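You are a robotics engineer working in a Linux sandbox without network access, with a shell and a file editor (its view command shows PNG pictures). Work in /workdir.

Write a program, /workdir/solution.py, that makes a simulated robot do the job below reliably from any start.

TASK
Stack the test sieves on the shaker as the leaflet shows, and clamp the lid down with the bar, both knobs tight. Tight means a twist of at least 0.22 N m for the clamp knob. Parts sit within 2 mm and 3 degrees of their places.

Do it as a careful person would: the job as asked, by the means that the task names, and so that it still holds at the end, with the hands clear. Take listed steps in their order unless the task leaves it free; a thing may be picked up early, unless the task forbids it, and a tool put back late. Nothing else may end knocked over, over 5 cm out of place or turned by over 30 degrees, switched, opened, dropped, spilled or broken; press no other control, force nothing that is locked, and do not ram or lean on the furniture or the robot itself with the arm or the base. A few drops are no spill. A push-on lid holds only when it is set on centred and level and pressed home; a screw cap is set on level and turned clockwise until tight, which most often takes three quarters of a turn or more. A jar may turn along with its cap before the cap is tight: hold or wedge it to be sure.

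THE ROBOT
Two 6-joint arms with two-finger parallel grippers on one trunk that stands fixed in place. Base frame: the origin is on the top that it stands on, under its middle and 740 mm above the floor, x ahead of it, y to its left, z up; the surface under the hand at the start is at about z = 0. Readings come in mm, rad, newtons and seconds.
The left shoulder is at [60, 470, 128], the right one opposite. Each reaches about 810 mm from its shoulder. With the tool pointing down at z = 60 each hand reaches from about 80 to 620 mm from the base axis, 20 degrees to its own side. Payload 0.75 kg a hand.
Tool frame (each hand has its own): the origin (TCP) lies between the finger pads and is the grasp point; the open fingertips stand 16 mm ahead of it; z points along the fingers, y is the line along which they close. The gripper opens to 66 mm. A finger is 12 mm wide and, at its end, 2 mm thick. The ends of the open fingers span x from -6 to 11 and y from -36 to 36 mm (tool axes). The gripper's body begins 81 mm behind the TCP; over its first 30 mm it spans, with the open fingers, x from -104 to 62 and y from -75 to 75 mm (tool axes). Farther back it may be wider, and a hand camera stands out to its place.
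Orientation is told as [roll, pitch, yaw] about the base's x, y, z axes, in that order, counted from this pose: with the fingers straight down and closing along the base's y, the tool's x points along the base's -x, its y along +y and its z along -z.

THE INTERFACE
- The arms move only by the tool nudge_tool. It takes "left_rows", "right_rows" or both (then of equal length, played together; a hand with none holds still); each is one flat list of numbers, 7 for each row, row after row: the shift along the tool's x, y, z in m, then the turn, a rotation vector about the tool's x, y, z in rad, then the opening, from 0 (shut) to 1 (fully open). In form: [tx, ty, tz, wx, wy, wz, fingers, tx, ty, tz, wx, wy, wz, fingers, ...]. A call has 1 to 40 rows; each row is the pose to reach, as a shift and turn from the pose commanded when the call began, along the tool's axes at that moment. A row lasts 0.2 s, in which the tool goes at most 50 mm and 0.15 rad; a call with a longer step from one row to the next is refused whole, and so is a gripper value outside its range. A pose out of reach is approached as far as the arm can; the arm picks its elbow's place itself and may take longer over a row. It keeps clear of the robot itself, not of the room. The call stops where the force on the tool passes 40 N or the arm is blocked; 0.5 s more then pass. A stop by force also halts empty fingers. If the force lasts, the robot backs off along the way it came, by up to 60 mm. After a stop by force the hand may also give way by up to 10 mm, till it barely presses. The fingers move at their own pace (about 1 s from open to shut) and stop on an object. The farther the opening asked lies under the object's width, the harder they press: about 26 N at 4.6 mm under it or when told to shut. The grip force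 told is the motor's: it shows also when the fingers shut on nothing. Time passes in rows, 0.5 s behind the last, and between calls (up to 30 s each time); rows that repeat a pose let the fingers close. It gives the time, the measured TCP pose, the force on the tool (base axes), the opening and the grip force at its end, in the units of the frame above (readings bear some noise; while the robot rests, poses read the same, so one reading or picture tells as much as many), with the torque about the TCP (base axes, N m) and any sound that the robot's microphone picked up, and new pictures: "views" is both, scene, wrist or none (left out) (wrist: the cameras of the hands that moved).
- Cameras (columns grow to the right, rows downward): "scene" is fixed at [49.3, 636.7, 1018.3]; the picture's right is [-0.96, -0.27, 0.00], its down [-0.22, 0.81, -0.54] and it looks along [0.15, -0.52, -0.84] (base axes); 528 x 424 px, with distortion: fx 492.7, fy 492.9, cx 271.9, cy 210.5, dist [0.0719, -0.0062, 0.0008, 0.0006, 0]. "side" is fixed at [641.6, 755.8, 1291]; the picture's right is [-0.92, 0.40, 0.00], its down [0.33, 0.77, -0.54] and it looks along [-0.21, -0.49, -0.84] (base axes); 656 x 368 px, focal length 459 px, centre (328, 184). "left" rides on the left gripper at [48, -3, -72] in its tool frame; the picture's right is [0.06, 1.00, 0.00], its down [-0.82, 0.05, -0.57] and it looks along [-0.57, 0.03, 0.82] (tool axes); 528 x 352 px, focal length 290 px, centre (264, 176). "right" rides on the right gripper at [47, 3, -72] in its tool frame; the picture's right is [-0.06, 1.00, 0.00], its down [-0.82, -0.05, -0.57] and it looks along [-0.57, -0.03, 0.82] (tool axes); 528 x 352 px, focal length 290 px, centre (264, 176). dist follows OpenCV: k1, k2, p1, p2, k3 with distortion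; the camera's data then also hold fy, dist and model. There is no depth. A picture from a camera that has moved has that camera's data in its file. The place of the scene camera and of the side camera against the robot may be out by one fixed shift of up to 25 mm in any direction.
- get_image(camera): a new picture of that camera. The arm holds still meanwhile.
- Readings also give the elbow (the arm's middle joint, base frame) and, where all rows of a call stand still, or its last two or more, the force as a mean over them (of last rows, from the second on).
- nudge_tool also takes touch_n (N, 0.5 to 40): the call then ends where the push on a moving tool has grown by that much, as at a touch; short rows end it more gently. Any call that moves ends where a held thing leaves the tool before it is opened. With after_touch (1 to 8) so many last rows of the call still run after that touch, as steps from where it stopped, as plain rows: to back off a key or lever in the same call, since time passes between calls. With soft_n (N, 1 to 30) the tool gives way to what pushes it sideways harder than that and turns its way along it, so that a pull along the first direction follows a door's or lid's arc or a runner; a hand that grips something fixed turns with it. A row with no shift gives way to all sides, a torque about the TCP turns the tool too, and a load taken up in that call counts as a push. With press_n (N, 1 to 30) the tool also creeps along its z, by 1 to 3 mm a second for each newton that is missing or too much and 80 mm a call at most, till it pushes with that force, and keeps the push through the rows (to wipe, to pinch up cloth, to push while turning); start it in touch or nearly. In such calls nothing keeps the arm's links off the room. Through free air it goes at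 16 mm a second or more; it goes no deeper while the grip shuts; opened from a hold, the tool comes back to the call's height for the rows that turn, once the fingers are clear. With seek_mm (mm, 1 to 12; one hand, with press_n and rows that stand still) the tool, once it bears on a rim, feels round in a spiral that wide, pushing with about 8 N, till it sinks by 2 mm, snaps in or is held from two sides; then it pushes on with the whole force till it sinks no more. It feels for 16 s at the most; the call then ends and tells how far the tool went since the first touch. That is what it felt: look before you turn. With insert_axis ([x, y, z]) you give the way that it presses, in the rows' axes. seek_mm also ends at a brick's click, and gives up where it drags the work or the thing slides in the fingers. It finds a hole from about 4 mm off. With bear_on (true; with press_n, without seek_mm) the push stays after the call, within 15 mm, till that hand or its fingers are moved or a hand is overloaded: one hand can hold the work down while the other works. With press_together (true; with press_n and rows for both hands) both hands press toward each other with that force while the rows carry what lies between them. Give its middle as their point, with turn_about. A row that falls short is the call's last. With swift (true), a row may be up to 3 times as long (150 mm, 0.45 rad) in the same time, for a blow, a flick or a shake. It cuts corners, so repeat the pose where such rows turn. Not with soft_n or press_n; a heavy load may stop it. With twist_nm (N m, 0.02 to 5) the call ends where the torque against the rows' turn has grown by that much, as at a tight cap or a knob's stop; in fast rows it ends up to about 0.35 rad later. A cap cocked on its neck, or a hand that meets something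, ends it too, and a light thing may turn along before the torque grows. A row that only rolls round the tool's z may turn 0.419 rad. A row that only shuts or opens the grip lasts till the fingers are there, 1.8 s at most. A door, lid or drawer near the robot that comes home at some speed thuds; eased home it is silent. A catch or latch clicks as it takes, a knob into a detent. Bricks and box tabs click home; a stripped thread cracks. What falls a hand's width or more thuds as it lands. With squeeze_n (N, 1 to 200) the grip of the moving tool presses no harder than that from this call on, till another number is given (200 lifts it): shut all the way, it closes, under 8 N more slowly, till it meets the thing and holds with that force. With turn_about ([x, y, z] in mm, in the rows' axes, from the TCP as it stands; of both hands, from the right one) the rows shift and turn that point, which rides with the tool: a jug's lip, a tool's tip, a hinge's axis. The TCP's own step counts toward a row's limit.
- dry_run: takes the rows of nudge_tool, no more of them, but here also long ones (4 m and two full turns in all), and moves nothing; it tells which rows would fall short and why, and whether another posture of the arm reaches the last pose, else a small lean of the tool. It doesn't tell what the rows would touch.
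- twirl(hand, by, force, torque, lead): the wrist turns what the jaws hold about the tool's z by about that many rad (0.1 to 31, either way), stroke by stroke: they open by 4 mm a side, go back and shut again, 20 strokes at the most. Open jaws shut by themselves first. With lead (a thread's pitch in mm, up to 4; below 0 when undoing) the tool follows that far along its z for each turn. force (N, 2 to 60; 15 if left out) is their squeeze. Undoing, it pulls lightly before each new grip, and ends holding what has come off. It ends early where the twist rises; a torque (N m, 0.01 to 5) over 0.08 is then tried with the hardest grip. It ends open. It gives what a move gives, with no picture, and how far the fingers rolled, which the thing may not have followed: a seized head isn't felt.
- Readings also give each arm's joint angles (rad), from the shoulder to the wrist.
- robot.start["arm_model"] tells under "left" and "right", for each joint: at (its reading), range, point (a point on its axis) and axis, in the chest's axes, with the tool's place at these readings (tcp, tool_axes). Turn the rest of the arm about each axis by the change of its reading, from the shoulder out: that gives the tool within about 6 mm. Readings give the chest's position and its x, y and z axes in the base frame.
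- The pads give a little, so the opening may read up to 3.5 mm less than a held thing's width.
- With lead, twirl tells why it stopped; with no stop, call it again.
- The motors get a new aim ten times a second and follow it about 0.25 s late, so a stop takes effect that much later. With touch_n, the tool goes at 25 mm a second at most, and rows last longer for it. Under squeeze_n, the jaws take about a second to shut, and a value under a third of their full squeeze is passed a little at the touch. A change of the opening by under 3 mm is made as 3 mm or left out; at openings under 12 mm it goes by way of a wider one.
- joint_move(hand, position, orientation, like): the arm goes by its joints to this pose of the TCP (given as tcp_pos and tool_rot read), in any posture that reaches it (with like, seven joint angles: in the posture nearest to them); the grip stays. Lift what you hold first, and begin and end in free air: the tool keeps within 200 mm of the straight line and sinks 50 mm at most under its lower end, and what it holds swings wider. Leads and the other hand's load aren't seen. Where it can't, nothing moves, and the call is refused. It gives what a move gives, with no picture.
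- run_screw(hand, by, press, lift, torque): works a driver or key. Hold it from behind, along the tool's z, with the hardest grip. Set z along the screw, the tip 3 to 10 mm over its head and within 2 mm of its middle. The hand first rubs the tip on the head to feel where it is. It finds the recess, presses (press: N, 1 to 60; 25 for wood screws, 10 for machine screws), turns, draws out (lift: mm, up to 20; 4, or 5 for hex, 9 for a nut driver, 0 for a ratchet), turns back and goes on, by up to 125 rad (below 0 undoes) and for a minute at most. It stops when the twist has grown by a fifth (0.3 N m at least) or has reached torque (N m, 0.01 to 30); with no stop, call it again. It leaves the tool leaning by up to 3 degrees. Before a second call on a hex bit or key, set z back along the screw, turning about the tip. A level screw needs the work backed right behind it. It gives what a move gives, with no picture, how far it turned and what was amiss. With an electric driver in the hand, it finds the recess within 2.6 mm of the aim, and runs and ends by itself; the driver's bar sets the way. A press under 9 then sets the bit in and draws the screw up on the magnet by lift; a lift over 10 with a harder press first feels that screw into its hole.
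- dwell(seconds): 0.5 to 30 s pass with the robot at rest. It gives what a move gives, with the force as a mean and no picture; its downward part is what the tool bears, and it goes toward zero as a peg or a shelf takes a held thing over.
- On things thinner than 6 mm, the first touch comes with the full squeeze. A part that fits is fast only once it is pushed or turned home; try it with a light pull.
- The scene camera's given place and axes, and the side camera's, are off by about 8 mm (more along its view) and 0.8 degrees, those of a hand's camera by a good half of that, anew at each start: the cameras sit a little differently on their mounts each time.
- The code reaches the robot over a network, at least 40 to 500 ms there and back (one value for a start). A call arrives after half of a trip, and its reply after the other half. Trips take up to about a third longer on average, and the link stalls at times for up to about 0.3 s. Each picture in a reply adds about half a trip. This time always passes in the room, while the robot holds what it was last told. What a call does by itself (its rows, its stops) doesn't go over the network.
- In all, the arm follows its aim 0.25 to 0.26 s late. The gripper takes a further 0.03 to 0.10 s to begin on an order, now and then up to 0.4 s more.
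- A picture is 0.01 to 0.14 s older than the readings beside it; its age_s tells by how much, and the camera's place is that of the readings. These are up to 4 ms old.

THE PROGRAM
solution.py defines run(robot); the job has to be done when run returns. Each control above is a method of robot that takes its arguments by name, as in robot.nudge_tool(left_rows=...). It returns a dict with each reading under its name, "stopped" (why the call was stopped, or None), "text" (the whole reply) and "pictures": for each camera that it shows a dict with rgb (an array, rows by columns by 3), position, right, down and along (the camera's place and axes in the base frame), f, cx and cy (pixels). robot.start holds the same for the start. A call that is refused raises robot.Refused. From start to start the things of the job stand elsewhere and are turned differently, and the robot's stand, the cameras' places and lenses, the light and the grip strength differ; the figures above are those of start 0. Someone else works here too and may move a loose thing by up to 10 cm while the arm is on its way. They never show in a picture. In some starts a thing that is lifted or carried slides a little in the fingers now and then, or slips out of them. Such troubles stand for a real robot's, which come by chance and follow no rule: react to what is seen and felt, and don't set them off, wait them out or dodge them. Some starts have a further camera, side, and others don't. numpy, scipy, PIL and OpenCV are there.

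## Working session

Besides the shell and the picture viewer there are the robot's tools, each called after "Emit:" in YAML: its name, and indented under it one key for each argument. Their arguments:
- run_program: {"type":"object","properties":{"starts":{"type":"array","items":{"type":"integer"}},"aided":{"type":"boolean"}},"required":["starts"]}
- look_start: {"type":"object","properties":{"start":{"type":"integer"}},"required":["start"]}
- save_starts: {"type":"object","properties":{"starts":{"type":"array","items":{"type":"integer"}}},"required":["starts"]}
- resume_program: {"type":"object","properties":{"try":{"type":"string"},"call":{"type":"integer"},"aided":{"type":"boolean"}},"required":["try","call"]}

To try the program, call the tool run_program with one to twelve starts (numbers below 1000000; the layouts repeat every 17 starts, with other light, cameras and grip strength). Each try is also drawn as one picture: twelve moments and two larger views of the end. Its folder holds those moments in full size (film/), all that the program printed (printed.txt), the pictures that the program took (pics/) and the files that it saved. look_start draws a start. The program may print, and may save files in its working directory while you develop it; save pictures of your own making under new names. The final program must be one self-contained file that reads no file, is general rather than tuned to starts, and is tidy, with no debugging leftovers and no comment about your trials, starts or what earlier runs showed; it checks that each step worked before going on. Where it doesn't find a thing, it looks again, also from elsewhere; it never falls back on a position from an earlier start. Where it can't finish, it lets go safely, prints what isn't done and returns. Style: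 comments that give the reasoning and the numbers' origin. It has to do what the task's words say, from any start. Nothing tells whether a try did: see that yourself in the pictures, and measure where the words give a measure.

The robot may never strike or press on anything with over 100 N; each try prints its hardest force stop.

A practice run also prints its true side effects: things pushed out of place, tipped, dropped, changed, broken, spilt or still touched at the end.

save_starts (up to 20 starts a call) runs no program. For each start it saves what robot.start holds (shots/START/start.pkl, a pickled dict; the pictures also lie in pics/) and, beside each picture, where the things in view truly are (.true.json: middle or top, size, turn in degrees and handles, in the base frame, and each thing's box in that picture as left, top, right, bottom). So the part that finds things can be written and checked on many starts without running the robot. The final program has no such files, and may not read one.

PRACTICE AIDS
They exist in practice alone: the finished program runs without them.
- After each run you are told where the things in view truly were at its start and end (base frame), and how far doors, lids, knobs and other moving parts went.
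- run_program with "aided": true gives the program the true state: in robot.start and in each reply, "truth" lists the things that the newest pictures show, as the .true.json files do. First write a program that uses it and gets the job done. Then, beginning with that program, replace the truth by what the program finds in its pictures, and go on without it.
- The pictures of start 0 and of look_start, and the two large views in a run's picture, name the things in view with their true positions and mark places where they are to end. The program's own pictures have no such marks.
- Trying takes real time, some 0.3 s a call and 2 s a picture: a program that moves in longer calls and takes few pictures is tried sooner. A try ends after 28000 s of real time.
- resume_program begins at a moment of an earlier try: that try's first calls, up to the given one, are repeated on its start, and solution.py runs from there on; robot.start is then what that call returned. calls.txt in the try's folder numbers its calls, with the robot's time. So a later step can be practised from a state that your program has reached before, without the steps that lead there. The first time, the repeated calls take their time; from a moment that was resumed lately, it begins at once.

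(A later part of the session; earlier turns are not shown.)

Emit:
run_program:
  starts: [0,2,4,9]
  aided: true

```text
start 0: the program ran to its end; ended at 1088 s after 409 calls; force stops 0; side effects: none; picture: runs/021_start0/film.png
truly, at the start (base frame, mm): sieve pan middle [235.0, -206.0, 14.0], turned 29.0 degrees; test sieve middle [119.0, 222.0, 14.0], turned -82.0 degrees; test sieve middle [91.0, -292.0, 14.0], turned -44.0 degrees; test sieve middle [502.0, 436.0, 14.0], turned 64.0 degrees; test sieve middle [120.0, -78.0, 14.0], turned 91.0 degrees; test sieve middle [331.0, 388.0, 14.0], turned 166.0 degrees; test sieve middle [486.0, -55.0, 14.0], turned -175.0 degrees; sieve lid middle [444.0, -384.0, 13.0], turned -140.0 degrees; clamp bar middle [428.0, -215.0, 20.0], turned -105.0 degrees; clamp knob middle [460.0, 38.0, 10.0], turned 22.0 degrees; clamp knob middle [288.0, 201.0, 10.0], turned -38.0 degrees; bar rest middle [428.0, -215.0, 7.0], turned -105.0 degrees
truly, at the end (base frame, mm): sieve pan middle [328.0, 20.0, 56.0], turned -141.0 degrees; test sieve middle [328.0, 20.0, 76.0], turned 109.0 degrees; test sieve middle [329.0, 20.0, 96.0], turned 117.0 degrees; test sieve middle [329.0, 20.0, 116.0], turned 134.0 degrees; test sieve middle [328.0, 20.0, 136.0], turned 59.0 degrees; test sieve middle [328.0, 21.0, 156.0], turned -53.0 degrees; test sieve middle [328.0, 21.0, 176.0], turned 162.0 degrees; sieve lid middle [328.0, 20.0, 195.0], turned 103.0 degrees; clamp bar middle [328.0, 21.0, 214.0], turned 90.0 degrees; clamp knob middle [460.0, 38.0, 10.0], turned 22.0 degrees; clamp knob middle [328.0, 98.0, 230.0], turned 31.0 degrees; bar rest middle [428.0, -215.0, 7.0], turned -105.0 degrees
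the orange sieve slipped out of the fingers; trying again
TypeError: bad operand type for unary -: 'list'

start 2: the program ran to its end; ended at 1055 s after 395 calls; force stops 0; side effects: none; picture: runs/021_start2/film.png
truly, at the start (base frame, mm): sieve pan middle [449.0, 21.0, 14.0], turned 161.0 degrees; test sieve middle [302.0, 280.0, 14.0], turned 101.0 degrees; test sieve middle [180.0, -358.0, 14.0], turned -108.0 degrees; test sieve middle [458.0, 208.0, 14.0], turned 101.0 degrees; test sieve middle [152.0, -218.0, 14.0], turned -154.0 degrees; test sieve middle [195.0, 87.0, 14.0], turned 102.0 degrees; test sieve middle [104.0, 293.0, 14.0], turned -173.0 degrees; sieve lid middle [120.0, -30.0, 13.0], turned -156.0 degrees; clamp bar middle [344.0, -368.0, 6.0], turned -72.0 degrees; clamp knob middle [211.0, 391.0, 10.0], turned 74.0 degrees; clamp knob middle [420.0, 433.0, 10.0], turned -52.0 degrees; bar rest middle [463.0, -230.0, 7.0], turned -90.0 degrees; leaflet middle [645.0, -76.0, 133.0], turned -83.0 degrees
truly, at the end (base frame, mm): sieve pan middle [328.0, 19.0, 56.0], turned -108.0 degrees; test sieve middle [327.0, 20.0, 76.0], turned -120.0 degrees; test sieve middle [327.0, 20.0, 96.0], turned 42.0 degrees; test sieve middle [328.0, 20.0, 116.0], turned -170.0 degrees; test sieve middle [327.0, 20.0, 136.0], turned 26.0 degrees; test sieve middle [328.0, 20.0, 156.0], turned 169.0 degrees; test sieve middle [328.0, 20.0, 176.0], turned -2.0 degrees; sieve lid middle [328.0, 20.0, 195.0], turned 134.0 degrees; clamp bar middle [328.0, 21.0, 214.0], turned -90.0 degrees; clamp knob middle [211.0, 391.0, 10.0], turned 74.0 degrees; clamp knob middle [328.0, 98.0, 230.0], turned -26.0 degrees; bar rest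 middle [463.0, -230.0, 7.0], turned -90.0 degrees
TypeError: bad operand type for unary -: 'list'

start 4: the program ran to its end; ended at 805 s after 331 calls; force stops 0; side effects: none; picture: runs/021_start4/film.png
truly, at the start (base frame, mm): sieve pan middle [337.0, -286.0, 14.0], turned -18.0 degrees; test sieve middle [212.0, -231.0, 14.0], turned -34.0 degrees; test sieve middle [246.0, -419.0, 14.0], turned 56.0 degrees; test sieve middle [412.0, 279.0, 14.0], turned 84.0 degrees; test sieve middle [153.0, 18.0, 14.0], turned 163.0 degrees; test sieve middle [275.0, 331.0, 14.0], turned -90.0 degrees; test sieve middle [401.0, 133.0, 14.0], turned 176.0 degrees; sieve lid middle [360.0, -455.0, 13.0], turned 176.0 degrees; clamp bar middle [563.0, -397.0, 8.0], turned -13.0 degrees; clamp knob middle [547.0, 240.0, 10.0], turned 179.0 degrees; clamp knob middle [476.0, -44.0, 10.0], turned 6.0 degrees; bar rest middle [476.0, -389.0, 7.0], turned -70.0 degrees; sealed pellet jar middle [658.0, -640.0, 63.0], turned -85.0 degrees
truly, at the end (base frame, mm): sieve pan middle [328.0, -80.0, 56.0], turned 113.0 degrees; test sieve middle [328.0, -80.0, 76.0], turned -13.0 degrees; test sieve middle [327.0, -80.0, 96.0], turned -123.0 degrees; test sieve middle [328.0, -81.0, 116.0], turned -75.0 degrees; test sieve middle [328.0, -80.0, 136.0], turned -96.0 degrees; test sieve middle [328.0, -80.0, 156.0], turned 80.0 degrees; test sieve middle [401.0, 133.0, 14.0], turned 176.0 degrees; sieve lid middle [360.0, -455.0, 13.0], turned 176.0 degrees; clamp bar middle [563.0, -397.0, 8.0], turned -13.0 degrees; clamp knob middle [547.0, 240.0, 10.0], turned 179.0 degrees; clamp knob middle [476.0, -44.0, 10.0], turned 6.0 degrees; bar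 rest middle [476.0, -389.0, 7.0], turned -70.0 degrees
the red sieve is not where it was; trying again
the orange sieve is not where it was; trying again
the orange sieve is not where it was; trying again
the orange sieve is not where it was; trying again
the orange sieve is not where it was; trying again
the orange sieve is not where it was; trying again
the orange sieve is not where it was; trying again
the orange sieve is not where it was; trying again
the orange sieve is not where it was; trying again
the orange sieve is not where it was; trying again
the orange sieve is not where it was; trying again
Stopped: the orange sieve could not be put in its place.  Not done: set the orange sieve on; set the lid on; lay the bar over the lid; screw the left knob tight; screw the right knob tight.

start 9: the program ran to its end; ended at 656 s after 250 calls; force stops 0; side effects: none; picture: runs/021_start9/film.png
truly, at the start (base frame, mm): sieve pan middle [111.0, -131.0, 14.0], turned 160.0 degrees; test sieve middle [444.0, 339.0, 14.0], turned -88.0 degrees; test sieve middle [249.0, -114.0, 14.0], turned -22.0 degrees; test sieve middle [372.0, 461.0, 14.0], turned 77.0 degrees; test sieve middle [291.0, -238.0, 14.0], turned 160.0 degrees; test sieve middle [224.0, 482.0, 14.0], turned 20.0 degrees; test sieve middle [164.0, 75.0, 14.0], turned 18.0 degrees; sieve lid middle [577.0, -166.0, 13.0], turned 94.0 degrees; clamp bar middle [442.0, -286.0, 14.0], turned 87.0 degrees; clamp knob middle [504.0, 481.0, 10.0], turned -145.0 degrees; clamp knob middle [445.0, 127.0, 10.0], turned 116.0 degrees; bar rest middle [452.0, -168.0, 7.0], turned -96.0 degrees
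truly, at the end (base frame, mm): sieve pan middle [328.0, 120.0, 56.0], turned 58.0 degrees; test sieve middle [328.0, 119.0, 76.0], turned 99.0 degrees; test sieve middle [328.0, 119.0, 96.0], turned 99.0 degrees; test sieve middle [328.0, 119.0, 116.0], turned -173.0 degrees; test sieve middle [291.0, -238.0, 14.0], turned 160.0 degrees; test sieve middle [224.0, 482.0, 14.0], turned 20.0 degrees; test sieve middle [164.0, 75.0, 14.0], turned 18.0 degrees; sieve lid middle [577.0, -166.0, 13.0], turned 94.0 degrees; clamp bar middle [442.0, -286.0, 14.0], turned 87.0 degrees; clamp knob middle [504.0, 481.0, 10.0], turned -145.0 degrees; clamp knob middle [445.0, 127.0, 10.0], turned 116.0 degrees; sealed pellet jar middle [638.0, -540.0, 63.0], turned -84.0 degrees; sealed pellet jar middle [658.0, -440.0, 63.0], turned -85.0 degrees
the purple sieve is not where it was; trying again
the red sieve is not where it was; trying again
the red sieve is not where it was; trying again
the red sieve is not where it was; trying again
the red sieve is not where it was; trying again
the red sieve is not where it was; trying again
the red sieve is not where it was; trying again
the red sieve is not where it was; trying again
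the red sieve is not where it was; trying again
the red sieve is not where it was; trying again
the red sieve is not where it was; trying again
Stopped: the red sieve could not be put in its place.  Not done: set the red sieve on; set the green sieve on; set the orange sieve on; set the lid on; lay the bar over the lid; screw the left knob tight; screw the right knob tight.
```

```bash
cd /workdir; ls; wc -l src/*; ls runs | tail -12; cat src/i_job.py
```

```text
build.py
dev
mont.py
pics
runs
shots
solution.py
src
start0
tmp
   96 src/a_geom.py
  248 src/b_arm.py
  216 src/c_view.py
  171 src/d_shaker.py
  158 src/e_room.py
  365 src/f_parts.py
  234 src/g_cell.py
  259 src/h_hand.py
  136 src/i_job.py
 1883 total
015_start2
015_start6
015_start9
016_start0
017_start0
018_start0
019_start0
020_start0
021_start0
021_start2
021_start4
021_start9


# ---------------------------------------------------------------- the job

BAR_TOP = POST_SHOULDER + Bar.height
THREAD = 2 * np.pi * (STUD_TOP - BAR_TOP) / 1.25  # rad from the stud's tip down to the bar, at M8's pitch
STROKE_STEP = 0.125  # rad a row
RUNNING_GRIP, RUNNING_TWIST = 10.0, 0.12  # N and N m: so light a grip slips before it can harm the thread
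# N m.  The task asks for 0.22; the reading holds up to 0.08 of the wrist's own friction and 0.03 of noise.
# Round the flutes the pads begin to slip at 0.3 to 0.6, so the aim isn't always met.
TWIST_AIM, TWIST_LEAST = 0.42, 0.33


class Job(Handler):
    def stroke(self, knob):
        """The arm, and its joint angles along the longest clockwise turn that it can give a knob on its post.

        At the end of its reach the hand has to lean, and swings round the post as on a crank.
        """
        turns = np.arange(2 * np.pi, -2 * np.pi, -STROKE_STEP)
        choices = []
        for arm in self.arms:
            for tilt, grasp in zip(TILTS, knob.grasps()):
                hands = knob.pose @ yawed(turns) @ grasp
                q = arm.angles_for(hands)
                able = comfort(arm, hands, self.beside(arm, knob, knob.pose), knob, (0, 25)) > 0
                able &= np.abs(np.nan_to_num(q[:, 5])) < 2.7
                runs = np.split(np.arange(len(turns)), np.flatnonzero(~able | np.roll(~able, 1)))
                longest = max(runs, key=len)
                choices.append((len(longest) / (1 + abs(tilt) / 15), arm, q[longest]))
        _, arm, path = max(choices, key=lambda choice: choice[0])
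        say('STROKE', arm.name, len(path), 'tilt', arm.pose_at(path[0]).lean(), path[0], path[-1])  #DBG
        if len(path) < 5:
            raise Failure("neither arm can turn the knob")
        return arm, path

    def regrip(self, arm, knob, path, squeeze):
        """Open, go back to the stroke's beginning, and take hold of the knob again."""
        arm.grip(knob.opening)
        back = path[:np.abs(path - arm.q).sum(1).argmin()][::-1]
        if len(back):
            arm.follow(back)
        arm.settle(arm.pose_at(path[0]), within=0.8, tries=2)
        arm.grip(0, squeeze_n=squeeze)
        if not arm.grips(knob):
            raise Setback("the knob has left its stud")

    def tighten(self, arm, path):
        """Turn the held knob in short steps until the wrist bears the twist aimed at.  Returns the most it bore."""
        steps = np.vstack([np.linspace(a, b, 3, endpoint=False) for a, b in zip(path, path[1:])])
        twists = [0.0]
        for q in steps[1:40]:
            arm.follow([q], rest=1, learn=False)
            torque = self.robot.dwell(seconds=0.5)[arm.name + "_ft_torque"]
            # Only the part about the hand's own axis comes from a joint with little friction.
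            twists.append(-torque @ arm.told_pose(arm.reply).R[:, 2])
            held = np.convolve(twists, [0.5, 0.5], "valid").max()
            if held > TWIST_AIM or (len(twists) > 12 and held < RUNNING_TWIST):
                break
        say('   twists', np.round(twists, 2))  #DBG
        return held

    def screw_down(self, knob):
        """Run a knob down its stud and tighten it."""
        # The pads are long enough to stay at the height where the knob will end.
        knob.pose = Pose([*knob.pose.p[:2], BAR_TOP])
        arm, path = self.stroke(knob)
        self.take_turn(arm)
        arm.grip(knob.opening)
        middle = arm.pose_at(path[len(path) // 2])
        self.travel(arm, arm.angles_for(middle.shifted(25 * UP)))
        arm.settle(middle.shifted(24 * UP), within=1.5, tries=2)
        arm.slide(middle, pace=5)
        twist, turned = 0.0, 0.0
        try:
            while twist < TWIST_LEAST and turned < 2 * THREAD:
                self.regrip(arm, knob, path, RUNNING_GRIP)
                stopped = arm.follow(path[1:], learn=False, twist_nm=RUNNING_TWIST)
                turned += STROKE_STEP * len(path)
                say('   stroke', turned, stopped and stopped[:20], arm.width, (arm.pose.p - middle.p), arm.reply[arm.name + '_ft_torque'][2])  #DBG
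                if stopped or turned > THREAD + 8:
                    self.regrip(arm, knob, path, 200)
                    twist = self.tighten(arm, path)
        finally:
            arm.grip(knob.opening, squeeze_n=200)
            arm.slide(arm.pose.shifted(25 * UP), pace=6)
        if not self.inspect(arm, knob, knob.pose):
            raise Failure("a knob isn't down on the bar")
        if twist < TWIST_LEAST:
            raise Failure("a knob doesn't get tight")

    def clamp(self, knob, post):
        self.mount(knob, Pose([0, post, STUD_TOP]))
        checkpoint(self, 'knob on')  #DBG
        self.screw_down(knob)

    def steps(self):
        """The job as the leaflet gives it: what to do, and how."""
        yield "find the parts", self.survey
        for index, part in enumerate(self.dishes + [self.lid]):
            yield "set the %s on" % part.name, partial(self.mount, part, Pose([0, 0, PLATE_Z + index * STACK_PITCH]))
        yield "lay the bar over the lid", partial(self.mount, self.bar, Pose([0, 0, POST_SHOULDER]))
        for name, post in (("left", POST_Y), ("right", -POST_Y)):
            yield "screw the %s knob tight" % name, lambda post=post: self.clamp(self.next_knob(post), post)

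    def next_knob(self, post):
        """Of the loose knobs, the one that lies most to that post's side."""
        return max((knob for knob in self.knobs if not knob.placed), key=lambda knob: post * knob.pose.p[1] if knob.pose else 0)

    def withdraw(self):
        """Put down what is still held, and take both hands away."""
        for arm in sorted(self.arms, key=lambda arm: -np.abs(arm.q - HOME)[:5].max()):
            try:
                if arm.held:
                    self.put_aside(arm)
                self.park(arm)
            except Failure as failure:
                print(failure)


def run(robot):
    job = Job(robot)
    JOB.append(job)  #DBG
    to_do = list(job.steps())
    try:
        while to_do:
            to_do[0][1]()
            checkpoint(job, to_do[0][0].replace('find the parts', 'survey'))  #DBG
            to_do.pop(0)
    except Failure as failure:
        checkpoint(job, 'failure')  #DBG
        print("Stopped: %s.  Not done: %s." % (failure, "; ".join(what for what, _ in to_do)))
    else:
        print("The sieves are stacked and the lid is clamped.")
    finally:
        job.withdraw()
```

```bash
cd /workdir; cat src/h_hand.py
```

```text
# ---------------------------------------------------------------- picking up and setting down

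HOVER = 65.0  # above a grasp: the camera shows the part and its neighbours
CLEAR = 12.0  # between the fingertips, or a held part, and what they are about to go down to
# How unsure a held part's pose is, as shifts and turns about the pads in tool axes: the pads
# fix y and the turn about x; the rest changes much only if the part slides.
HELD_FAST = np.array([0.6, 0.5, 1.0, 0.008, 0.015, 0.02])
HELD_SLID = np.array([5.0, 0.5, 6.0, 0.01, 0.2, 0.03])
STACK_LOW = 100.0
STACK_PITCH = Dish.height - Dish.engagement


def comfort(arm, hands, solids, part, lifts):
    """How well the arm can take each of the hand poses and rise from it by the lifts; under 0 where it can't.

    The measure is mm of room; 0.01 rad to the end of a joint's range counts as one.
    """
    q = arm.angles_for(Pose(hands.p[..., None, :] + np.outer(lifts, UP), hands.R[..., None, :, :]))
    room = arm_clearance(arm, q, solids, part.opening) - 3
    # A wrist near straight would whirl about at each small correction.
    joints = 100 * np.minimum(arm.chain.slack(q) - 0.035, np.nan_to_num(q[..., 4]) / 3 - 0.08)
    return (np.minimum(np.minimum(room, joints), 10) + 0.01 * np.minimum(room, joints)).min(-1)


def hover_over(part):
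    """How far over its grasp the hand waits for a look; up on the stack there is no reach to spare for that."""
    return HOVER if part.pose.p[2] < STACK_LOW else 25.0


class Handler(Cell):
    """Moves single parts, and checks each move by eye."""

    def beside(self, arm, part, pose):
        """The solids that a hand holding the part at this pose could meet: not what the part itself lies on."""
        level = pose.p[2] + (part.engagement if pose.p[2] > Dish.height else 0) + 3
        return [solid for solid in self.solids(arm, but=[part]) if solid.top > level] + [layer(-20)]

    def prospects(self, arm, part, pose, lift):
        """For each of the part's grasps, the best comfort in which the arm can hold it at that pose, and at what turn."""
        hands = pose @ yawed(part.turns[:, None]) @ part.grasps()
        scores = comfort(arm, hands, self.beside(arm, part, pose), part, (0, lift))
        return scores.max(0), part.turns[scores.argmax(0)]

    def plan(self, part, goal):
        """The next move that brings a part toward its goal: the arm, its grasp in the part's frame, and where to.

        Where no arm reaches both places well with one grasp, the part is first set down on the bench in between.
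        """
        grasps = part.grasps()
        # Any tilt but the part's best costs comfort, the more if it lowers the camera toward the part's own level.
        tilt = np.resize(TILTS, len(grasps.p))
        cost = 0.2 * np.abs(tilt - part.best_tilt) + 0.1 * np.maximum(-tilt, 0)
        last_cost = cost + part.needs_upright * np.abs(tilt)

        def rated(first, second, cost):
            least = np.minimum(first, second)
            return np.where(least > 0, least + 14 - cost, -1)

        taking, turns = zip(*(self.prospects(arm, part, part.pose, hover_over(part)) for arm in self.arms))
        setting = [self.prospects(arm, part, goal, part.engagement + CLEAR + 10)[0] for arm in self.arms]
        scores, target = rated(taking, setting, last_cost), goal
        best = scores.max()
        if best < 14:
            for spot in self.free_spots(part):
                between = [self.prospects(arm, part, spot, HOVER)[0] for arm in self.arms]
                first = rated(taking, between, cost)
                score = min(first.max(), rated(between, setting, last_cost).max()) * (0.5 if best > 0 else 1)
                if score > max(best, 0) and (target is goal or score > relayed):
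                    scores, target, relayed = first, spot, score
        if scores.max() <= 0:
            raise Failure("neither arm can bring the %s to its place" % part.name)
        side, index = np.unravel_index(scores.argmax(), scores.shape)
        say('PLAN', part.name, best, scores.max(), self.arms[side].name, 'tilt', tilt[index], 'to', target.p)  #DBG
        return self.arms[side], yawed(turns[side][index]) @ grasps[index], target

    def free_spots(self, part):
        """Poses on bare bench with room round them, the ones nearest to both arms."""
        spots = flat_grid((0, 0), 400, 25, 0).reshape(-1, 3)
        yaws = np.radians(np.arange(0, 180, 30)) if part is self.bar else np.zeros(1)
        poses = Pose(np.repeat(spots, len(yaws), 0), turn(2, np.tile(yaws, len(spots))))
        under = poses(part.footprint())
        bare = self.map.bare[map_index(under[..., 0]), map_index(under[..., 1])].min(1) > 0.5
        poses = poses[bare & (gaps(under + 5 * UP, self.solids(self.arms[0], but=[part])).min(1) > 25)]
        far = np.max([np.linalg.norm(poses.p - arm.shoulder, axis=1) for arm in self.arms], 0)
        return [poses[index] for index in np.argsort(far)[:60 * len(yaws)]]

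    def pick(self, arm, part, grasp):
        """Take hold of a part and lift it, unless it no longer lies where it did."""
        self.take_turn(arm)
        arm.grip(part.opening)
        hover = hover_over(part)
        self.travel(arm, arm.angles_for((part.pose @ grasp).shifted(hover * UP)))
        over_top = part.height - (grasp.p[2] - 16) + CLEAR
        for lift, shift in ((min(over_top, hover), 20), (0, 8)):
            before = part.pose
            if part not in self.notice(arm.look()):
                part.lose(before.p)
            say('  pick', part.name, part.pose and tw(part.pose.minus(before)), part.pose and part.pose.p)  #DBG
            if not part.pose or np.linalg.norm((part.pose.p - before.p)[:2]) > shift:
                raise Setback("the %s is not where it was" % part.name)
            hand = part.pose @ grasp.shifted(lift * UP)
            arm.settle(hand, within=1.0, tries=3)
            say('   at', tw(arm.pose.minus(hand)))  #DBG
        lying, hand = part.pose, arm.pose
        arm.grip(0)
        say('   width', arm.width, arm.reply[arm.name + '_grasp_force'])  #DBG
        if not arm.grips(part):
            arm.grip(part.opening)
            arm.slide(hand.shifted(hover * UP))
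            part.lose(lying.p, askew=True)
            raise Setback("the fingers missed the %s" % part.name)
        if part is not self.bar and not part.askew:  # the bar may leave its rest behind
            self.map.bare[gaps(self.map.grid, part.solids()) < 15] = 1
        arm.held, arm.hold, part.pose = part, part.pinched(hand.inverse() @ lying), None
        arm.slide(arm.pose.shifted(min(45, hover) * UP))
        self.check_hold(arm)

    def check_hold(self, arm):
        """Measure how the held part sits in the fingers."""
        part, view = arm.held, arm.look()
        guess = arm.pose @ arm.hold
        lever = np.eye(6)
        lever[:3, 3:] = np.cross(guess.p - arm.pose(PAD_MIDDLE[None])[0], np.eye(3))
        lever = lever @ np.kron(np.eye(2), arm.pose.R)
        fit = part.fit(view, guess, lever @ np.diag(HELD_FAST ** 2) @ lever.T, 2.5)
        # It may have slid along the pads or swung between them: try that from several starts.
        starts = [guess.moved(lever @ [x, 0, z, 0, swing, 0])
                  for x, z, swing in zip(*combinations((-4, 0, 4), (0, 6), (-0.15, 0, 0.15)))]
        slid = part.fit(view, guess, lever @ np.diag(HELD_SLID ** 2) @ lever.T, 5, starts)
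        scores = fit.score, slid.score  #DBG
        if slid.score > 1.2 * fit.score + 2:
            fit = slid
        say('  hold', 'SLID' * (fit is slid), np.round(scores), 'w', arm.width, tw(np.linalg.solve(lever, fit.pose.minus(guess))), 'share', fit.share)  #DBG
        note('fit', part=part.name, pose=(fit.pose.p, fit.pose.R), cam=(view.camera.p, view.camera.R), arm=arm.name, guess=(guess.p, guess.R), kind='hold')  #DBG
        if fit.share < 0.45:
            raise Setback("it isn't clear how the %s sits in the fingers" % part.name)
        arm.hold = arm.pose.inverse() @ fit.pose

    def best_turn(self, arm, goal):
        """The goal of the held part, turned as suits the arm best, and the comfort of that."""
        part = arm.held
        hands = goal @ yawed(part.turns) @ arm.hold.inverse()
        scores = comfort(arm, hands, self.beside(arm, part, goal), part, (0, part.engagement + CLEAR + 10))
        return goal @ yawed(part.turns[scores.argmax()]), scores.max()

    def bring(self, arm, goal):
        """Carry the held part to just over a goal.  Returns the goal as turned for the arm."""
        place, score = self.best_turn(arm, goal)
        say('  bring', score, arm.angles_for(place @ arm.hold.inverse()))  #DBG
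        if score < -2:
            raise Setback("the %s can't be set down as it is held" % arm.held.name)
        self.travel(arm, arm.angles_for(place.shifted((arm.held.engagement + CLEAR) * UP) @ arm.hold.inverse()))
        return place

    def lower(self, arm, place):
        """Line the held part up just clear of its place and let it down.  Returns by how many mm it stays too high."""
        hand = place @ arm.hold.inverse()
        arm.settle(hand.shifted((arm.held.engagement + 4) * UP), within=0.5)
        over = arm.pose.minus(hand)  #DBG
        # Aimed a little too deep, the soft joints let a taper draw the hand to the middle.
        arm.slide(hand.shifted(-1.5 * UP), pace=3, learn=False)
        say('   over', over[:3], 'down', tw(arm.pose.minus(hand)))  #DBG
        return arm.pose.p[2] - hand.p[2]

    def fit_on(self, arm, place):
        """Lower the held part until it goes into or over what it belongs on, feeling about if it lands on an edge."""
        part = arm.held
        for aside in np.vstack([np.zeros((2, 3)), circle(1.5, 0, 4)[0]]):
            self.check_hold(arm)
            if self.lower(arm, place.shifted(aside)) < 0.75 * part.engagement:
                return
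            arm.slide(arm.pose.shifted(CLEAR * UP), pace=4)
        raise Setback("the %s doesn't go on" % part.name)

    def set_on_stud(self, arm, place):
        """Stand the held knob on a stud's tip.  Over 2 mm off, it leans away when the grip eases; then try again."""
        knob, aside = arm.held, np.zeros(3)
        for _ in range(5):
            self.check_hold(arm)
            self.lower(arm, place.shifted(aside))
            arm.grip(knob.thickness + 5)
            view = arm.look()
            fit = knob.fit_askew(view, place, 0.08)
            top = (fit.pose(knob.height * UP[None])[0] - place.p) * [1, 1, 0]
            say('   eased', tw(fit.pose.minus(place)), 'top', top, 'share', fit.share)  #DBG
            note('fit', part=knob.name, pose=(fit.pose.p, fit.pose.R), cam=(view.camera.p, view.camera.R), arm=arm.name, guess=(place.p, place.R), kind='eased')  #DBG
            if fit.share > 0.45 and np.linalg.norm(top) < 2.2:
                return
            arm.grip(0)
            arm.hold = knob.pinched(arm.pose.inverse() @ fit.pose)
            arm.slide(arm.pose.shifted(CLEAR * UP), pace=4)
            aside = 0.5 * aside - 1.5 * unit(top)
        raise Setback("the knob doesn't stand on its stud")

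    def release(self, arm):
        """Open the fingers and raise them clear."""
        part, part.pose = arm.held, arm.pose @ arm.hold
        arm.grip(part.opening)
        arm.held = None
        # A stretched arm may not get all the way up.
        any(not arm.slide(arm.pose.shifted(lift * UP), pace=6) for lift in (42, 32, 24))

    def inspect(self, arm, part, place):
        """Look at a part that was just let go.  True if it sits in its place; else it is noted where it is."""
        view = arm.look()
        fit = part.fit_askew(view, place, 0.08)
        seated = part.fit(view, place, [1, 1, 0.7, 0.01, 0.01, part.spread[5]], 2.5)
        say('  inspect', part.name, tw(fit.pose.minus(place)), 'share', fit.share, 'scores', fit.score, seated.score)  #DBG
        if seated.score > 0.9 * fit.score:
            fit = seated
        note('fit', part=part.name, pose=(fit.pose.p, fit.pose.R), cam=(view.camera.p, view.camera.R), arm=arm.name, guess=(place.p, place.R), kind='inspect')  #DBG
        off = fit.pose.p - place.p
        # Resting on the rim below, a dish is 4 mm too high and leans by 6 degrees or more.
        good = fit.share > 0.45 and np.hypot(*off[:2]) < 3 and abs(off[2]) < 2.2 and fit.pose.lean() < 3
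        part.pose, part.askew = (place if good else fit.pose), not good
        if fit.share <= 0.45:
            part.lose(place.p)
        return good

    def put_aside(self, arm):
        """Set the held part down on the nearest bare bench, gently even if it hangs otherwise than thought."""
        part = arm.held
        spot = max(self.free_spots(part), default=None,
                   key=lambda spot: min(self.best_turn(arm, spot)[1], 5) - np.linalg.norm(spot.p - arm.pose.p) / 200)
        if spot is None:
            raise Failure("there is no room to put the %s down" % part.name)
        self.lower(arm, self.bring(arm, spot.shifted(3 * UP)))
        self.release(arm)
        part.lose(spot.p, askew=True)

    def mount(self, part, goal):
        """Bring a part to its goal, wherever it gets to on the way."""
        for _ in range(10):
            try:
                for arm in self.arms:
                    if arm.held:
                        self.put_aside(arm)
                if not part.pose:
                    self.search(part)
                arm, grasp, target = self.plan(part, goal)
                self.pick(arm, part, grasp)
                place = self.bring(arm, target)
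                if target is not goal:
                    self.check_hold(arm)
                    self.lower(arm, place)
                elif part in self.knobs:
                    self.set_on_stud(arm, place)
                else:
                    self.fit_on(arm, place)
                self.release(arm)
                if self.inspect(arm, part, place) and target is goal:
                    part.placed = True
                    return
            except Setback as setback:
                print("%s; trying again" % setback)
                say('SETBACK', setback)  #DBG
        raise Failure("the %s could not be put in its place" % part.name)
```

```bash
cd /workdir; cat src/f_parts.py
```

```text
# ---------------------------------------------------------------- the parts
# Sizes (mm) are from fits to close hand-camera pictures.  A part's frame lies under its middle, z up.

class Overhead:
    """A picture's tones as seen from straight above, for things about 16 mm over a level."""

    CELL = 2.0

    def __init__(self, view, level=0.0):
        self.view, eye = view, view.camera.p
        reach = min(420, 1.3 * (eye[2] - level))
        middle = eye + np.clip(view.on_plane(view.centre, level) - eye, -0.35 * reach, 0.35 * reach)
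        self.grid = flat_grid(middle, reach, self.CELL, level + 16)
        self.uv = view.pixels(self.grid)
        # Seen flatter than 35 degrees, things smear too much for flat templates.
        self.seen = (view.sees(self.uv) & (unit(eye - self.grid)[..., 2] > 0.57)).astype(np.float32)

    def ring(self, tone, inner, outer, least=0.7, unseen=0.0):
        """The mean of a tone over a ring (mm) round each cell, where at least so much of the ring is seen."""
        mean = disc_mean(sample(tone, self.uv), self.seen, inner / self.CELL, outer / self.CELL, least)
        return np.nan_to_num(mean, nan=unseen)

    def poses(self, score, least):
        return [Pose(self.grid[at] - 16 * UP) for at in peaks_of(score, least, 30 / self.CELL)[:4]]


TILTS = (0, -10, 10, -20, 20, -30, 30)  # of the hand about its closing line, which leaves the pads upright
TIP_CORNERS = np.array([[-3.5, 0, 16], [8.0, 0, 16]])
PAD_MIDDLE = np.array([2.8, 0, 9.0])  # of the part of the pads that touches


def pinches(place, yaw=0.0, touch=PAD_MIDDLE):
    """Hand poses at each tilt with a point of the pads over a place and the fingertips' lowest corner at its height."""
    R = hand_axes(yaw, np.radians(TILTS))
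    return Pose(place - np.c_[(R @ touch)[:, :2], (R @ TIP_CORNERS.T)[:, 2].min(1)], R)


def close_by(eye):
    """1 if the eye is near enough to a part for its small features to show (a pixel under 0.6 mm), else 0."""
    return int(np.linalg.norm(eye) < 175)


class Part:
    """A loose part.  Its pose is None while it isn't known where it lies."""

    radius = height = 0.0
    thickness = 0.0  # between the pads
    engagement = 0.0  # how far it drops over or into what it is set on
    best_tilt, needs_upright = 0, False  # of the hand; whether it has to be in line with the part at its goal
    turns = np.radians(np.arange(0, 360, 10))  # about its own z, after which it is as before
    lies_at, spread = 0.0, np.array([15, 15, 1.5, 0.006, 0.006, 1e-4])  # its height on the bench; that pose's doubt
    # What a fit has to reach: the share of its edges found, the agreement of its faces, the bare bench round it.
    # Each lies between what the part itself gives and what the leaflet's drawings or other parts give.
    proof = (0.0, 0.0, 0.0)

    def __init__(self, name):
        self.name, self.pose, self.placed = name, None, False
        self.last_seen, self.askew = None, False  # askew: it has fallen or is cocked, and may lie anyhow

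    def lose(self, place, askew=False):
        self.pose, self.last_seen, self.askew = None, place, askew or self.askew

    @property
    def opening(self):
        return self.thickness + 20

    def likeness(self, view):
        return None

    def fit(self, view, guess, spread, within, starts=(None,)):
        """Its best pose in the picture, looked for within so many mm of the guess, or of each of other starts."""
        reach = np.clip(within * view.f / np.linalg.norm(guess.p - view.camera.p), 3, 24)
        reaches, likeness = np.geomspace(reach, 2, 3 + int(reach / 4)), self.likeness(view)
        return best_of(fit_shape(view, self.edges, guess, spread, reaches, likeness, start) for start in starts)

    def fit_askew(self, view, guess, tilt):
        """Its pose about a guess, where it may be off its level, and tipped any way by about tilt (rad)."""
        spread = np.r_[self.spread[:2], 40 * tilt, tilt, tilt, self.spread[5]]
        tipped = [guess.moved(np.r_[tilt * (20 * out + 30 * UP), tilt * along]) for _, along, out in zip(*circle(1, 0, 6))]
        return best_of(self.fit(view, guess, spread, within, [guess] + tipped) for within in (2.5, 6))

    def refit(self, view):
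        """Its pose in a new picture.  Heights from afar are vague, so on the bench they are not carried over."""
        if self.askew:
            return self.fit_askew(view, self.pose, 0.1)
        lying = Pose(self.pose.p * [1, 1, 0] + self.lies_at * UP, turn(2, self.pose.yaw()))
        starts = [self.pose] + [lying.shifted(by * UP) for by in {-self.lies_at, self.lies_at}]
        return best_of(self.fit(view, lying, self.spread, within, starts) for within in (3, 9))

    def fits_in(self, view, levels):
        """Its poses wherever the picture shows something like it: on the bench or, if it fell, at any of the levels."""
        if self.askew:
            return [self.fit_askew(view, guess, 0.2) for level in levels for guess in self.candidates(view.overhead(level))]
        return [self.fit(view, guess, self.spread, 9) for guess in self.candidates(view.overhead(0))]

    def agreement(self, view, pose):
        """How well (0 to 1) the worst of its faces shows the tone that it would have at this pose."""
        return min(view.mean_at(tone, pose(points)) for points, tone in self.faces(view))

    def bench_round(self, view, pose):
        """The share of bare bench just outside its outline."""
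        edges = self.edges(pose.inverse()(view.camera.p[None])[0])
        return view.mean_at(view.tones.bare, pose(edges.points + 9 * edges.out)[:edges.first_run])

    def proven(self, view, fit, new=False):
        """Whether the fit shows this part; one that is newly found also has to stand free on the bench."""
        say('     ', self.name, fit.pose.p, 'lean', fit.pose.lean(), 'share', fit.share, 'iv', fit.in_view, 'ag', self.agreement(view, fit.pose), 'br', self.bench_round(view, fit.pose), 'new' * new) if VERBOSE else 0  #DBG
        return (fit.in_view > (0.75 if new else 0.4) and fit.share > self.proof[0]
                and self.agreement(view, fit.pose) > self.proof[1]
                and (not new or self.askew or self.bench_round(view, fit.pose) > self.proof[2]))

    def pinched(self, hold):
        """Where the closing pads push it, from this pose in the tool's frame."""
        return hold.shifted([0, -hold(np.array([[0, 0, self.height - 5]]))[0, 1], 0])

    def footprint(self):
        return np.vstack([circle(share * self.radius, 0, 12)[0] for share in (0.4, 0.85)])

    def balls(self):
        """Balls (x, y, z, radius) that fill it."""
        return np.c_[circle(self.radius - 12, self.height / 2, 10)[0], np.full(10, self.height / 2)]

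    def solids(self):
        axis = self.pose.R[:, 2]
        middle = self.pose.p + axis * self.height / 2
        flat, aslant = abs(axis[2]), np.hypot(*axis[:2])
        return [Prism(middle, middle[2] + flat * self.height / 2 + aslant * self.radius, self.radius + aslant * 3)]


class Dish(Part):
    """The pan or a sieve: a 20 mm wall on a tapered skirt that drops into the one below."""

    radius, inner, height, thickness, engagement = 40.2, 38.1, 27.0, 2.5, 7.0
    floor_radius, floor = 34.5, 8.0
    pinch_radius = 38.6  # a little inside the wall's middle, for the inner pad bridges its curve
    best_tilt = 20  # with the camera raised by this, the whole rim is in the picture

    def floor_outline(self, eye, cue, count=60):
        """As much of the edge of the floor or mesh as shows over the rim, with the ledge round it as its inside."""
        points, along, out = circle(self.floor_radius, self.floor, count)
        at_rim = eye + (points - eye) * (self.height - eye[2]) / (self.floor - eye[2])
        shows = np.hypot(at_rim[:, 0], at_rim[:, 1]) < self.inner - 1.5
        return points[shows], along[shows], -out[shows], cue

    def grasps(self):
        # It is wider than the hand opens, so its wall is pinched, with the tips 4 mm over the mesh.
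        both = [pinches(np.array([0, side * self.pinch_radius, 14.0])) for side in (-1, 1)]
        return Pose(np.vstack([each.p for each in both]), np.vstack([each.R for each in both]))

    def pinched(self, hold):
        x, y, _ = hold(np.array([[0, 0, self.height - 6]]))[0]
        return hold.shifted([PAD_MIDDLE[0] - x, np.sign(y) * self.pinch_radius - y, 0])


class Pan(Dish):
    proof = (0.6, 0.5, 0.62)

    def edges(self, eye):
        # Its polished outside mirrors the bench, so only the rim and the floor show.
        return Edges((*circle(self.radius, self.height, 96), ANY), (*circle(self.inner, self.height, 60), ANY),
                     self.floor_outline(eye, ANY))

    def faces(self, view):
        return [(circle(radius, self.height, 24)[0], view.tones.pale) for radius in (6, 20, 30, 37)]

    def candidates(self, overhead):
        tones = overhead.view.tones
        score = (overhead.ring(tones.pale, 0, 34) - 2 * overhead.ring(tones.dark, 0, 18)
                 - overhead.ring(1 - tones.bare, 48, 58, 0.4, 1))
        return overhead.poses(score, 0.35)


class Sieve(Dish):
    floor_radius = 34.0  # the painted skirt shows through the mesh, which makes the ledge look wider
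    proof = (0.33, 0.42, 0.3)

    def __init__(self, name, hue, saturation):
        super().__init__(name + " sieve")
        self.hue, self.saturation = hue, saturation

    def likeness(self, view):
        return view.tones.hued(self.hue, self.saturation)

    def edges(self, eye):
        # Where the glossy outside faces the eye, it shows now the paint and now the bench: leave that out.
        points, along, out = circle(self.radius, self.height, 96)
        away = out @ eye < self.radius + 0.05 * eye[2]
        lip = circle(self.inner, self.height, 96)
        behind = eye + (lip[0] - eye) * (self.floor - eye[2]) / (self.height - eye[2])
        over_mesh = np.hypot(behind[:, 0], behind[:, 1]) < self.floor_radius - 1
        over_wall = np.hypot(behind[:, 0], behind[:, 1]) > self.inner + 2
        return Edges((points[away], along[away], out[away], COLOUR),
                     (lip[0][over_mesh], lip[1][over_mesh], -lip[2][over_mesh], COLOUR),
                     (*(each[over_wall][::2] for each in lip), DARK), self.floor_outline(eye, COLOUR, 72 * close_by(eye)))

    def faces(self, view):
        paint = self.likeness(view)
        # From afar the rim is a pixel wide and blurred: take the best of the pixels about it.
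        return [(circle(38.7, self.height, 36)[0], cv2.dilate(paint, np.ones((3, 3), np.uint8))),
                (circle(12, 17, 12)[0], 1 - paint)]

    def candidates(self, overhead):
        paint = self.likeness(overhead.view)
        score = overhead.ring(paint, 35, 42, 0.55) - overhead.ring(paint, 0, 20, 0.3) - overhead.ring(paint, 56, 62, 0.3)
        return overhead.poses(score, 0.22)


class Lid(Part):
    radius, height, thickness, engagement, disc_top = 40.0, 26.0, 24.0, 7.0, 10.0
    proof = (0.65, 0.2, 0.5)

    def grasps(self):
        return pinches((self.disc_top + 3) * UP)

    def edges(self, eye):
        points, along, out, cue = drum_outline(eye, self.radius, 8.5, 9.5, ANY, 96)
        clear = ~behind_column(eye, points, (0, 0), self.thickness / 2 + 1, self.height + 1)
        return Edges((points[clear], along[clear], out[clear], cue),
                     drum_outline(eye, self.thickness / 2, self.disc_top, self.height, DARK, 36))

    def faces(self, view):
        return [(circle(32, self.disc_top, 24)[0], view.tones.pale), (circle(7, self.height, 12)[0], view.tones.dark)]

    def candidates(self, overhead):
        tones = overhead.view.tones
        score = (np.minimum(overhead.ring(tones.pale, 20, 34), overhead.ring(tones.dark, 0, 10))
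                 - overhead.ring(1 - tones.bare, 48, 58, 0.4, 1))
        return overhead.poses(score, 0.3)


class Knob(Part):
    radius, height, thickness, engagement, boss, bore = 17.8, 20.0, 36.0, 1.0, 6.0, 4.2
    needs_upright, proof = True, (0.75, 0.3, 0.6)

    def grasps(self):
        return pinches((self.boss + 1) * UP, touch=PAD_MIDDLE * UP)  # on the wrist's axis, to be turned by it

    def edges(self, eye):
        # From close by its bore shows, which still places it where its outline is lost against the black bar.
        return Edges(drum_outline(eye, self.radius, self.boss, self.height, BLACK, 60),
                     (*circle(self.bore, self.height, 36 * close_by(eye)), ANY))

    def faces(self, view):
        return [(circle(radius, self.height, 16)[0], view.tones.dark) for radius in (8, 14)]

    def candidates(self, overhead):
        tones = overhead.view.tones
        score = np.minimum(overhead.ring(tones.dark, 0, 16), overhead.ring(tones.bare, 26, 34, 0.5)) \
            - overhead.ring(tones.dark, 24, 30, 0.5)
        return overhead.poses(score, 0.45)


class Bar(Part):
    """It lies along its own y, as it does on the posts."""

    half, height, hole = (15.0, 95.0), 12.0, 5.0
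    radius, thickness, engagement = half[0], 2 * half[0], STUD_TOP - POST_SHOULDER
    turns = np.array([0, np.pi])
    lies_at, spread = 7.0, np.array([15, 15, 7, 0.06, 0.06, 0.1])  # it may lie on its rest, or lean on it
    proof = (0.8, 0.4, 0.3)

    def grasps(self):
        return pinches(2.5 * UP, np.pi / 2)

    def edges(self, eye):
        runs = []
        for axis, count in ((0, 48), (1, 14)):
            for side in (-1, 1):
                out, along = side * np.eye(3)[axis], np.eye(3)[1 - axis]
                line = out * self.half[axis] + np.linspace(-0.95, 0.95, count)[:, None] * along * self.half[1 - axis]
                runs.append((line + (0 if out @ eye > self.half[axis] else self.height) * UP, along, out, BLACK))
        holes = [(*circle(self.hole, self.height, 16 * close_by(eye), (0, y)), ANY) for y in (-POST_Y, POST_Y)]
        return Edges(*runs, *holes)

    def faces(self, view):
        return [(np.linspace([x, -88, self.height], [x, 88, self.height], 30), view.tones.dark) for x in (-9, 9)]

    def candidates(self, overhead):
        dark, seen = sample(overhead.view.tones.dark, overhead.uv)[::2, ::2].copy(), overhead.seen[::2, ::2].copy()
        x, y = np.meshgrid(*[np.arange(-112, 113, 2 * overhead.CELL)] * 2, indexing="ij")
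        yaws, scores = np.radians(np.arange(0, 180, 6)), []
        for yaw in yaws:
            across, along = np.abs(np.cos(yaw) * x + np.sin(yaw) * y), np.abs(np.cos(yaw) * y - np.sin(yaw) * x)
            on, beside, beyond = (masked_mean(dark, seen, kernel, least) for kernel, least in (
                ((across < 13) & (along < 93), 0.7), ((np.abs(across - 30) < 6) & (along < 93), 0.4),
                ((across < 13) & (np.abs(along - 106) < 6), 0.25)))
            scores.append(np.nan_to_num(on - beside - 0.3 * beyond))
        return [Pose(overhead.grid[::2, ::2][at] - 10 * UP, turn(2, yaws[np.argmax(scores, 0)[at]]))
                for at in peaks_of(np.max(scores, 0), 0.6, 12)[:3]]

    def footprint(self):
        return np.array([[x, y, 0] for x in (-12, 12) for y in np.linspace(-90, 90, 13)])

    def balls(self):
        return np.array([[x, y, 6, 8] for x in (-8, 8) for y in np.linspace(-88, 88, 11)])

    def solids(self):
        ends = self.pose(np.array([[0, side * self.half[1], self.height] for side in (-1, 1)]))[:, 2]
        return [Prism(self.pose.p, ends.max(), half=self.half, yaw=self.pose.yaw(), low=ends.min() - self.height)]


# The leaflet's order from the pan up, finest mesh first, with the hue (degrees) and
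# saturation of each sieve's paint as Tones counts them.
SIEVE_PAINTS = {"purple": (-64, 0.55), "yellow": (76, 1.0), "blue": (-111, 0.8), "red": (33, 1.1),
                "green": (163, 0.55), "orange": (52, 1.1)}
VERBOSE = True  #DBG


# ---------------------------------------------------------------- the bench's map

class BenchMap:
    """Where pictures have shown bare bench, and from that, what else stands on it."""

    def __init__(self):
        self.grid = flat_grid((0, 0), MAP_HALF, MAP_CELL, 0)
        self.bare, self.pale, self.seen = np.zeros((3,) + self.grid.shape[:2], np.float32)
        self.explained = np.zeros(self.seen.shape, bool)  # by the robot, the shaker, or a part that lies or lay there

    def shown(self, view):
        """The cells that the picture shows from well above, and their pixels."""
        eye, uv = view.camera.p, view.pixels(self.grid)
        seen = view.sees(uv) & (unit(eye - self.grid)[..., 2] > 0.55)
        for y in (-POST_Y, POST_Y):  # the polished posts mirror the bench and would pass for it
            seen[seen] = ~behind_column(eye, self.grid[seen], (0, y), POST_RADIUS + 2, STUD_TOP)
        return seen, uv

    def add(self, view):
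        seen, uv = self.shown(view)
        # Seen past a tall thing from one side, a cell is bare though that thing hides it from another.
        self.bare = np.maximum(self.bare, seen * cv2.blur(sample(view.tones.bare, uv), (3, 3)))
        self.pale += seen * sample(view.tones.pale, uv)
        self.seen += seen

    def explain(self, solids, within):
        self.explained |= gaps(self.grid + 5 * UP, solids) < within

    def leaflet(self):
        """The Tent whose front foot best parts bare bench from paper, with bare bench at its ends; or None."""
        seen = ((self.seen > 0) & ~(self.explained & (self.bare < 0.5))).astype(np.float32)
        paper = (self.pale / np.maximum(self.seen, 1) * (1 - self.bare)).astype(np.float32)
        x, y = np.meshgrid(*[np.arange(-260, 261, MAP_CELL)] * 2, indexing="ij")
        best, tent = 0.0, None
        for yaw in np.radians(np.arange(-24, 25, 2)):
            back, along = np.cos(yaw) * x + np.sin(yaw) * y, np.abs(np.cos(yaw) * y - np.sin(yaw) * x) - Tent.half_length
            before = masked_mean(self.bare, seen, (np.abs(back + 10) < 10) & (along < 0), 0.2)
            behind = masked_mean(paper - self.bare, seen, (np.abs(back - 12) < 12) & (along < 0), 0.2)
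            beside = masked_mean(self.bare, seen, (np.abs(back - 20) < 20) & (np.abs(along - 15) < 15), 0.2)
            score = np.nan_to_num(before + behind + np.nan_to_num(beside) - 1.7)
            at = np.unravel_index(score.argmax(), score.shape)
            if score[at] > best:
                best, tent = score[at], Tent(Pose(self.grid[at], turn(2, yaw)))
        say('tent', best, tent and tent.back.inverse().p, tent and np.degrees(tent.back.inverse().yaw()))  #DBG
        return tent

    def furniture(self):
        """The leaflet, and any other unexplained thing of a jar's breadth, which is taken to be as tall as it."""
        tent = self.leaflet()
        strange = (self.seen > 0) & (self.bare < 0.5) & ~self.explained
        if tent:
            strange &= gaps(self.grid, [tent]) > 40
        # A 65 mm disc fits into a jar, but not into the bar's flat rest or the cable.
        strange = cv2.morphologyEx(strange.astype(np.uint8), cv2.MORPH_OPEN, disc(13))
        return [Patches(strange > 0, Tent.top)] + ([tent] if tent else [])
```

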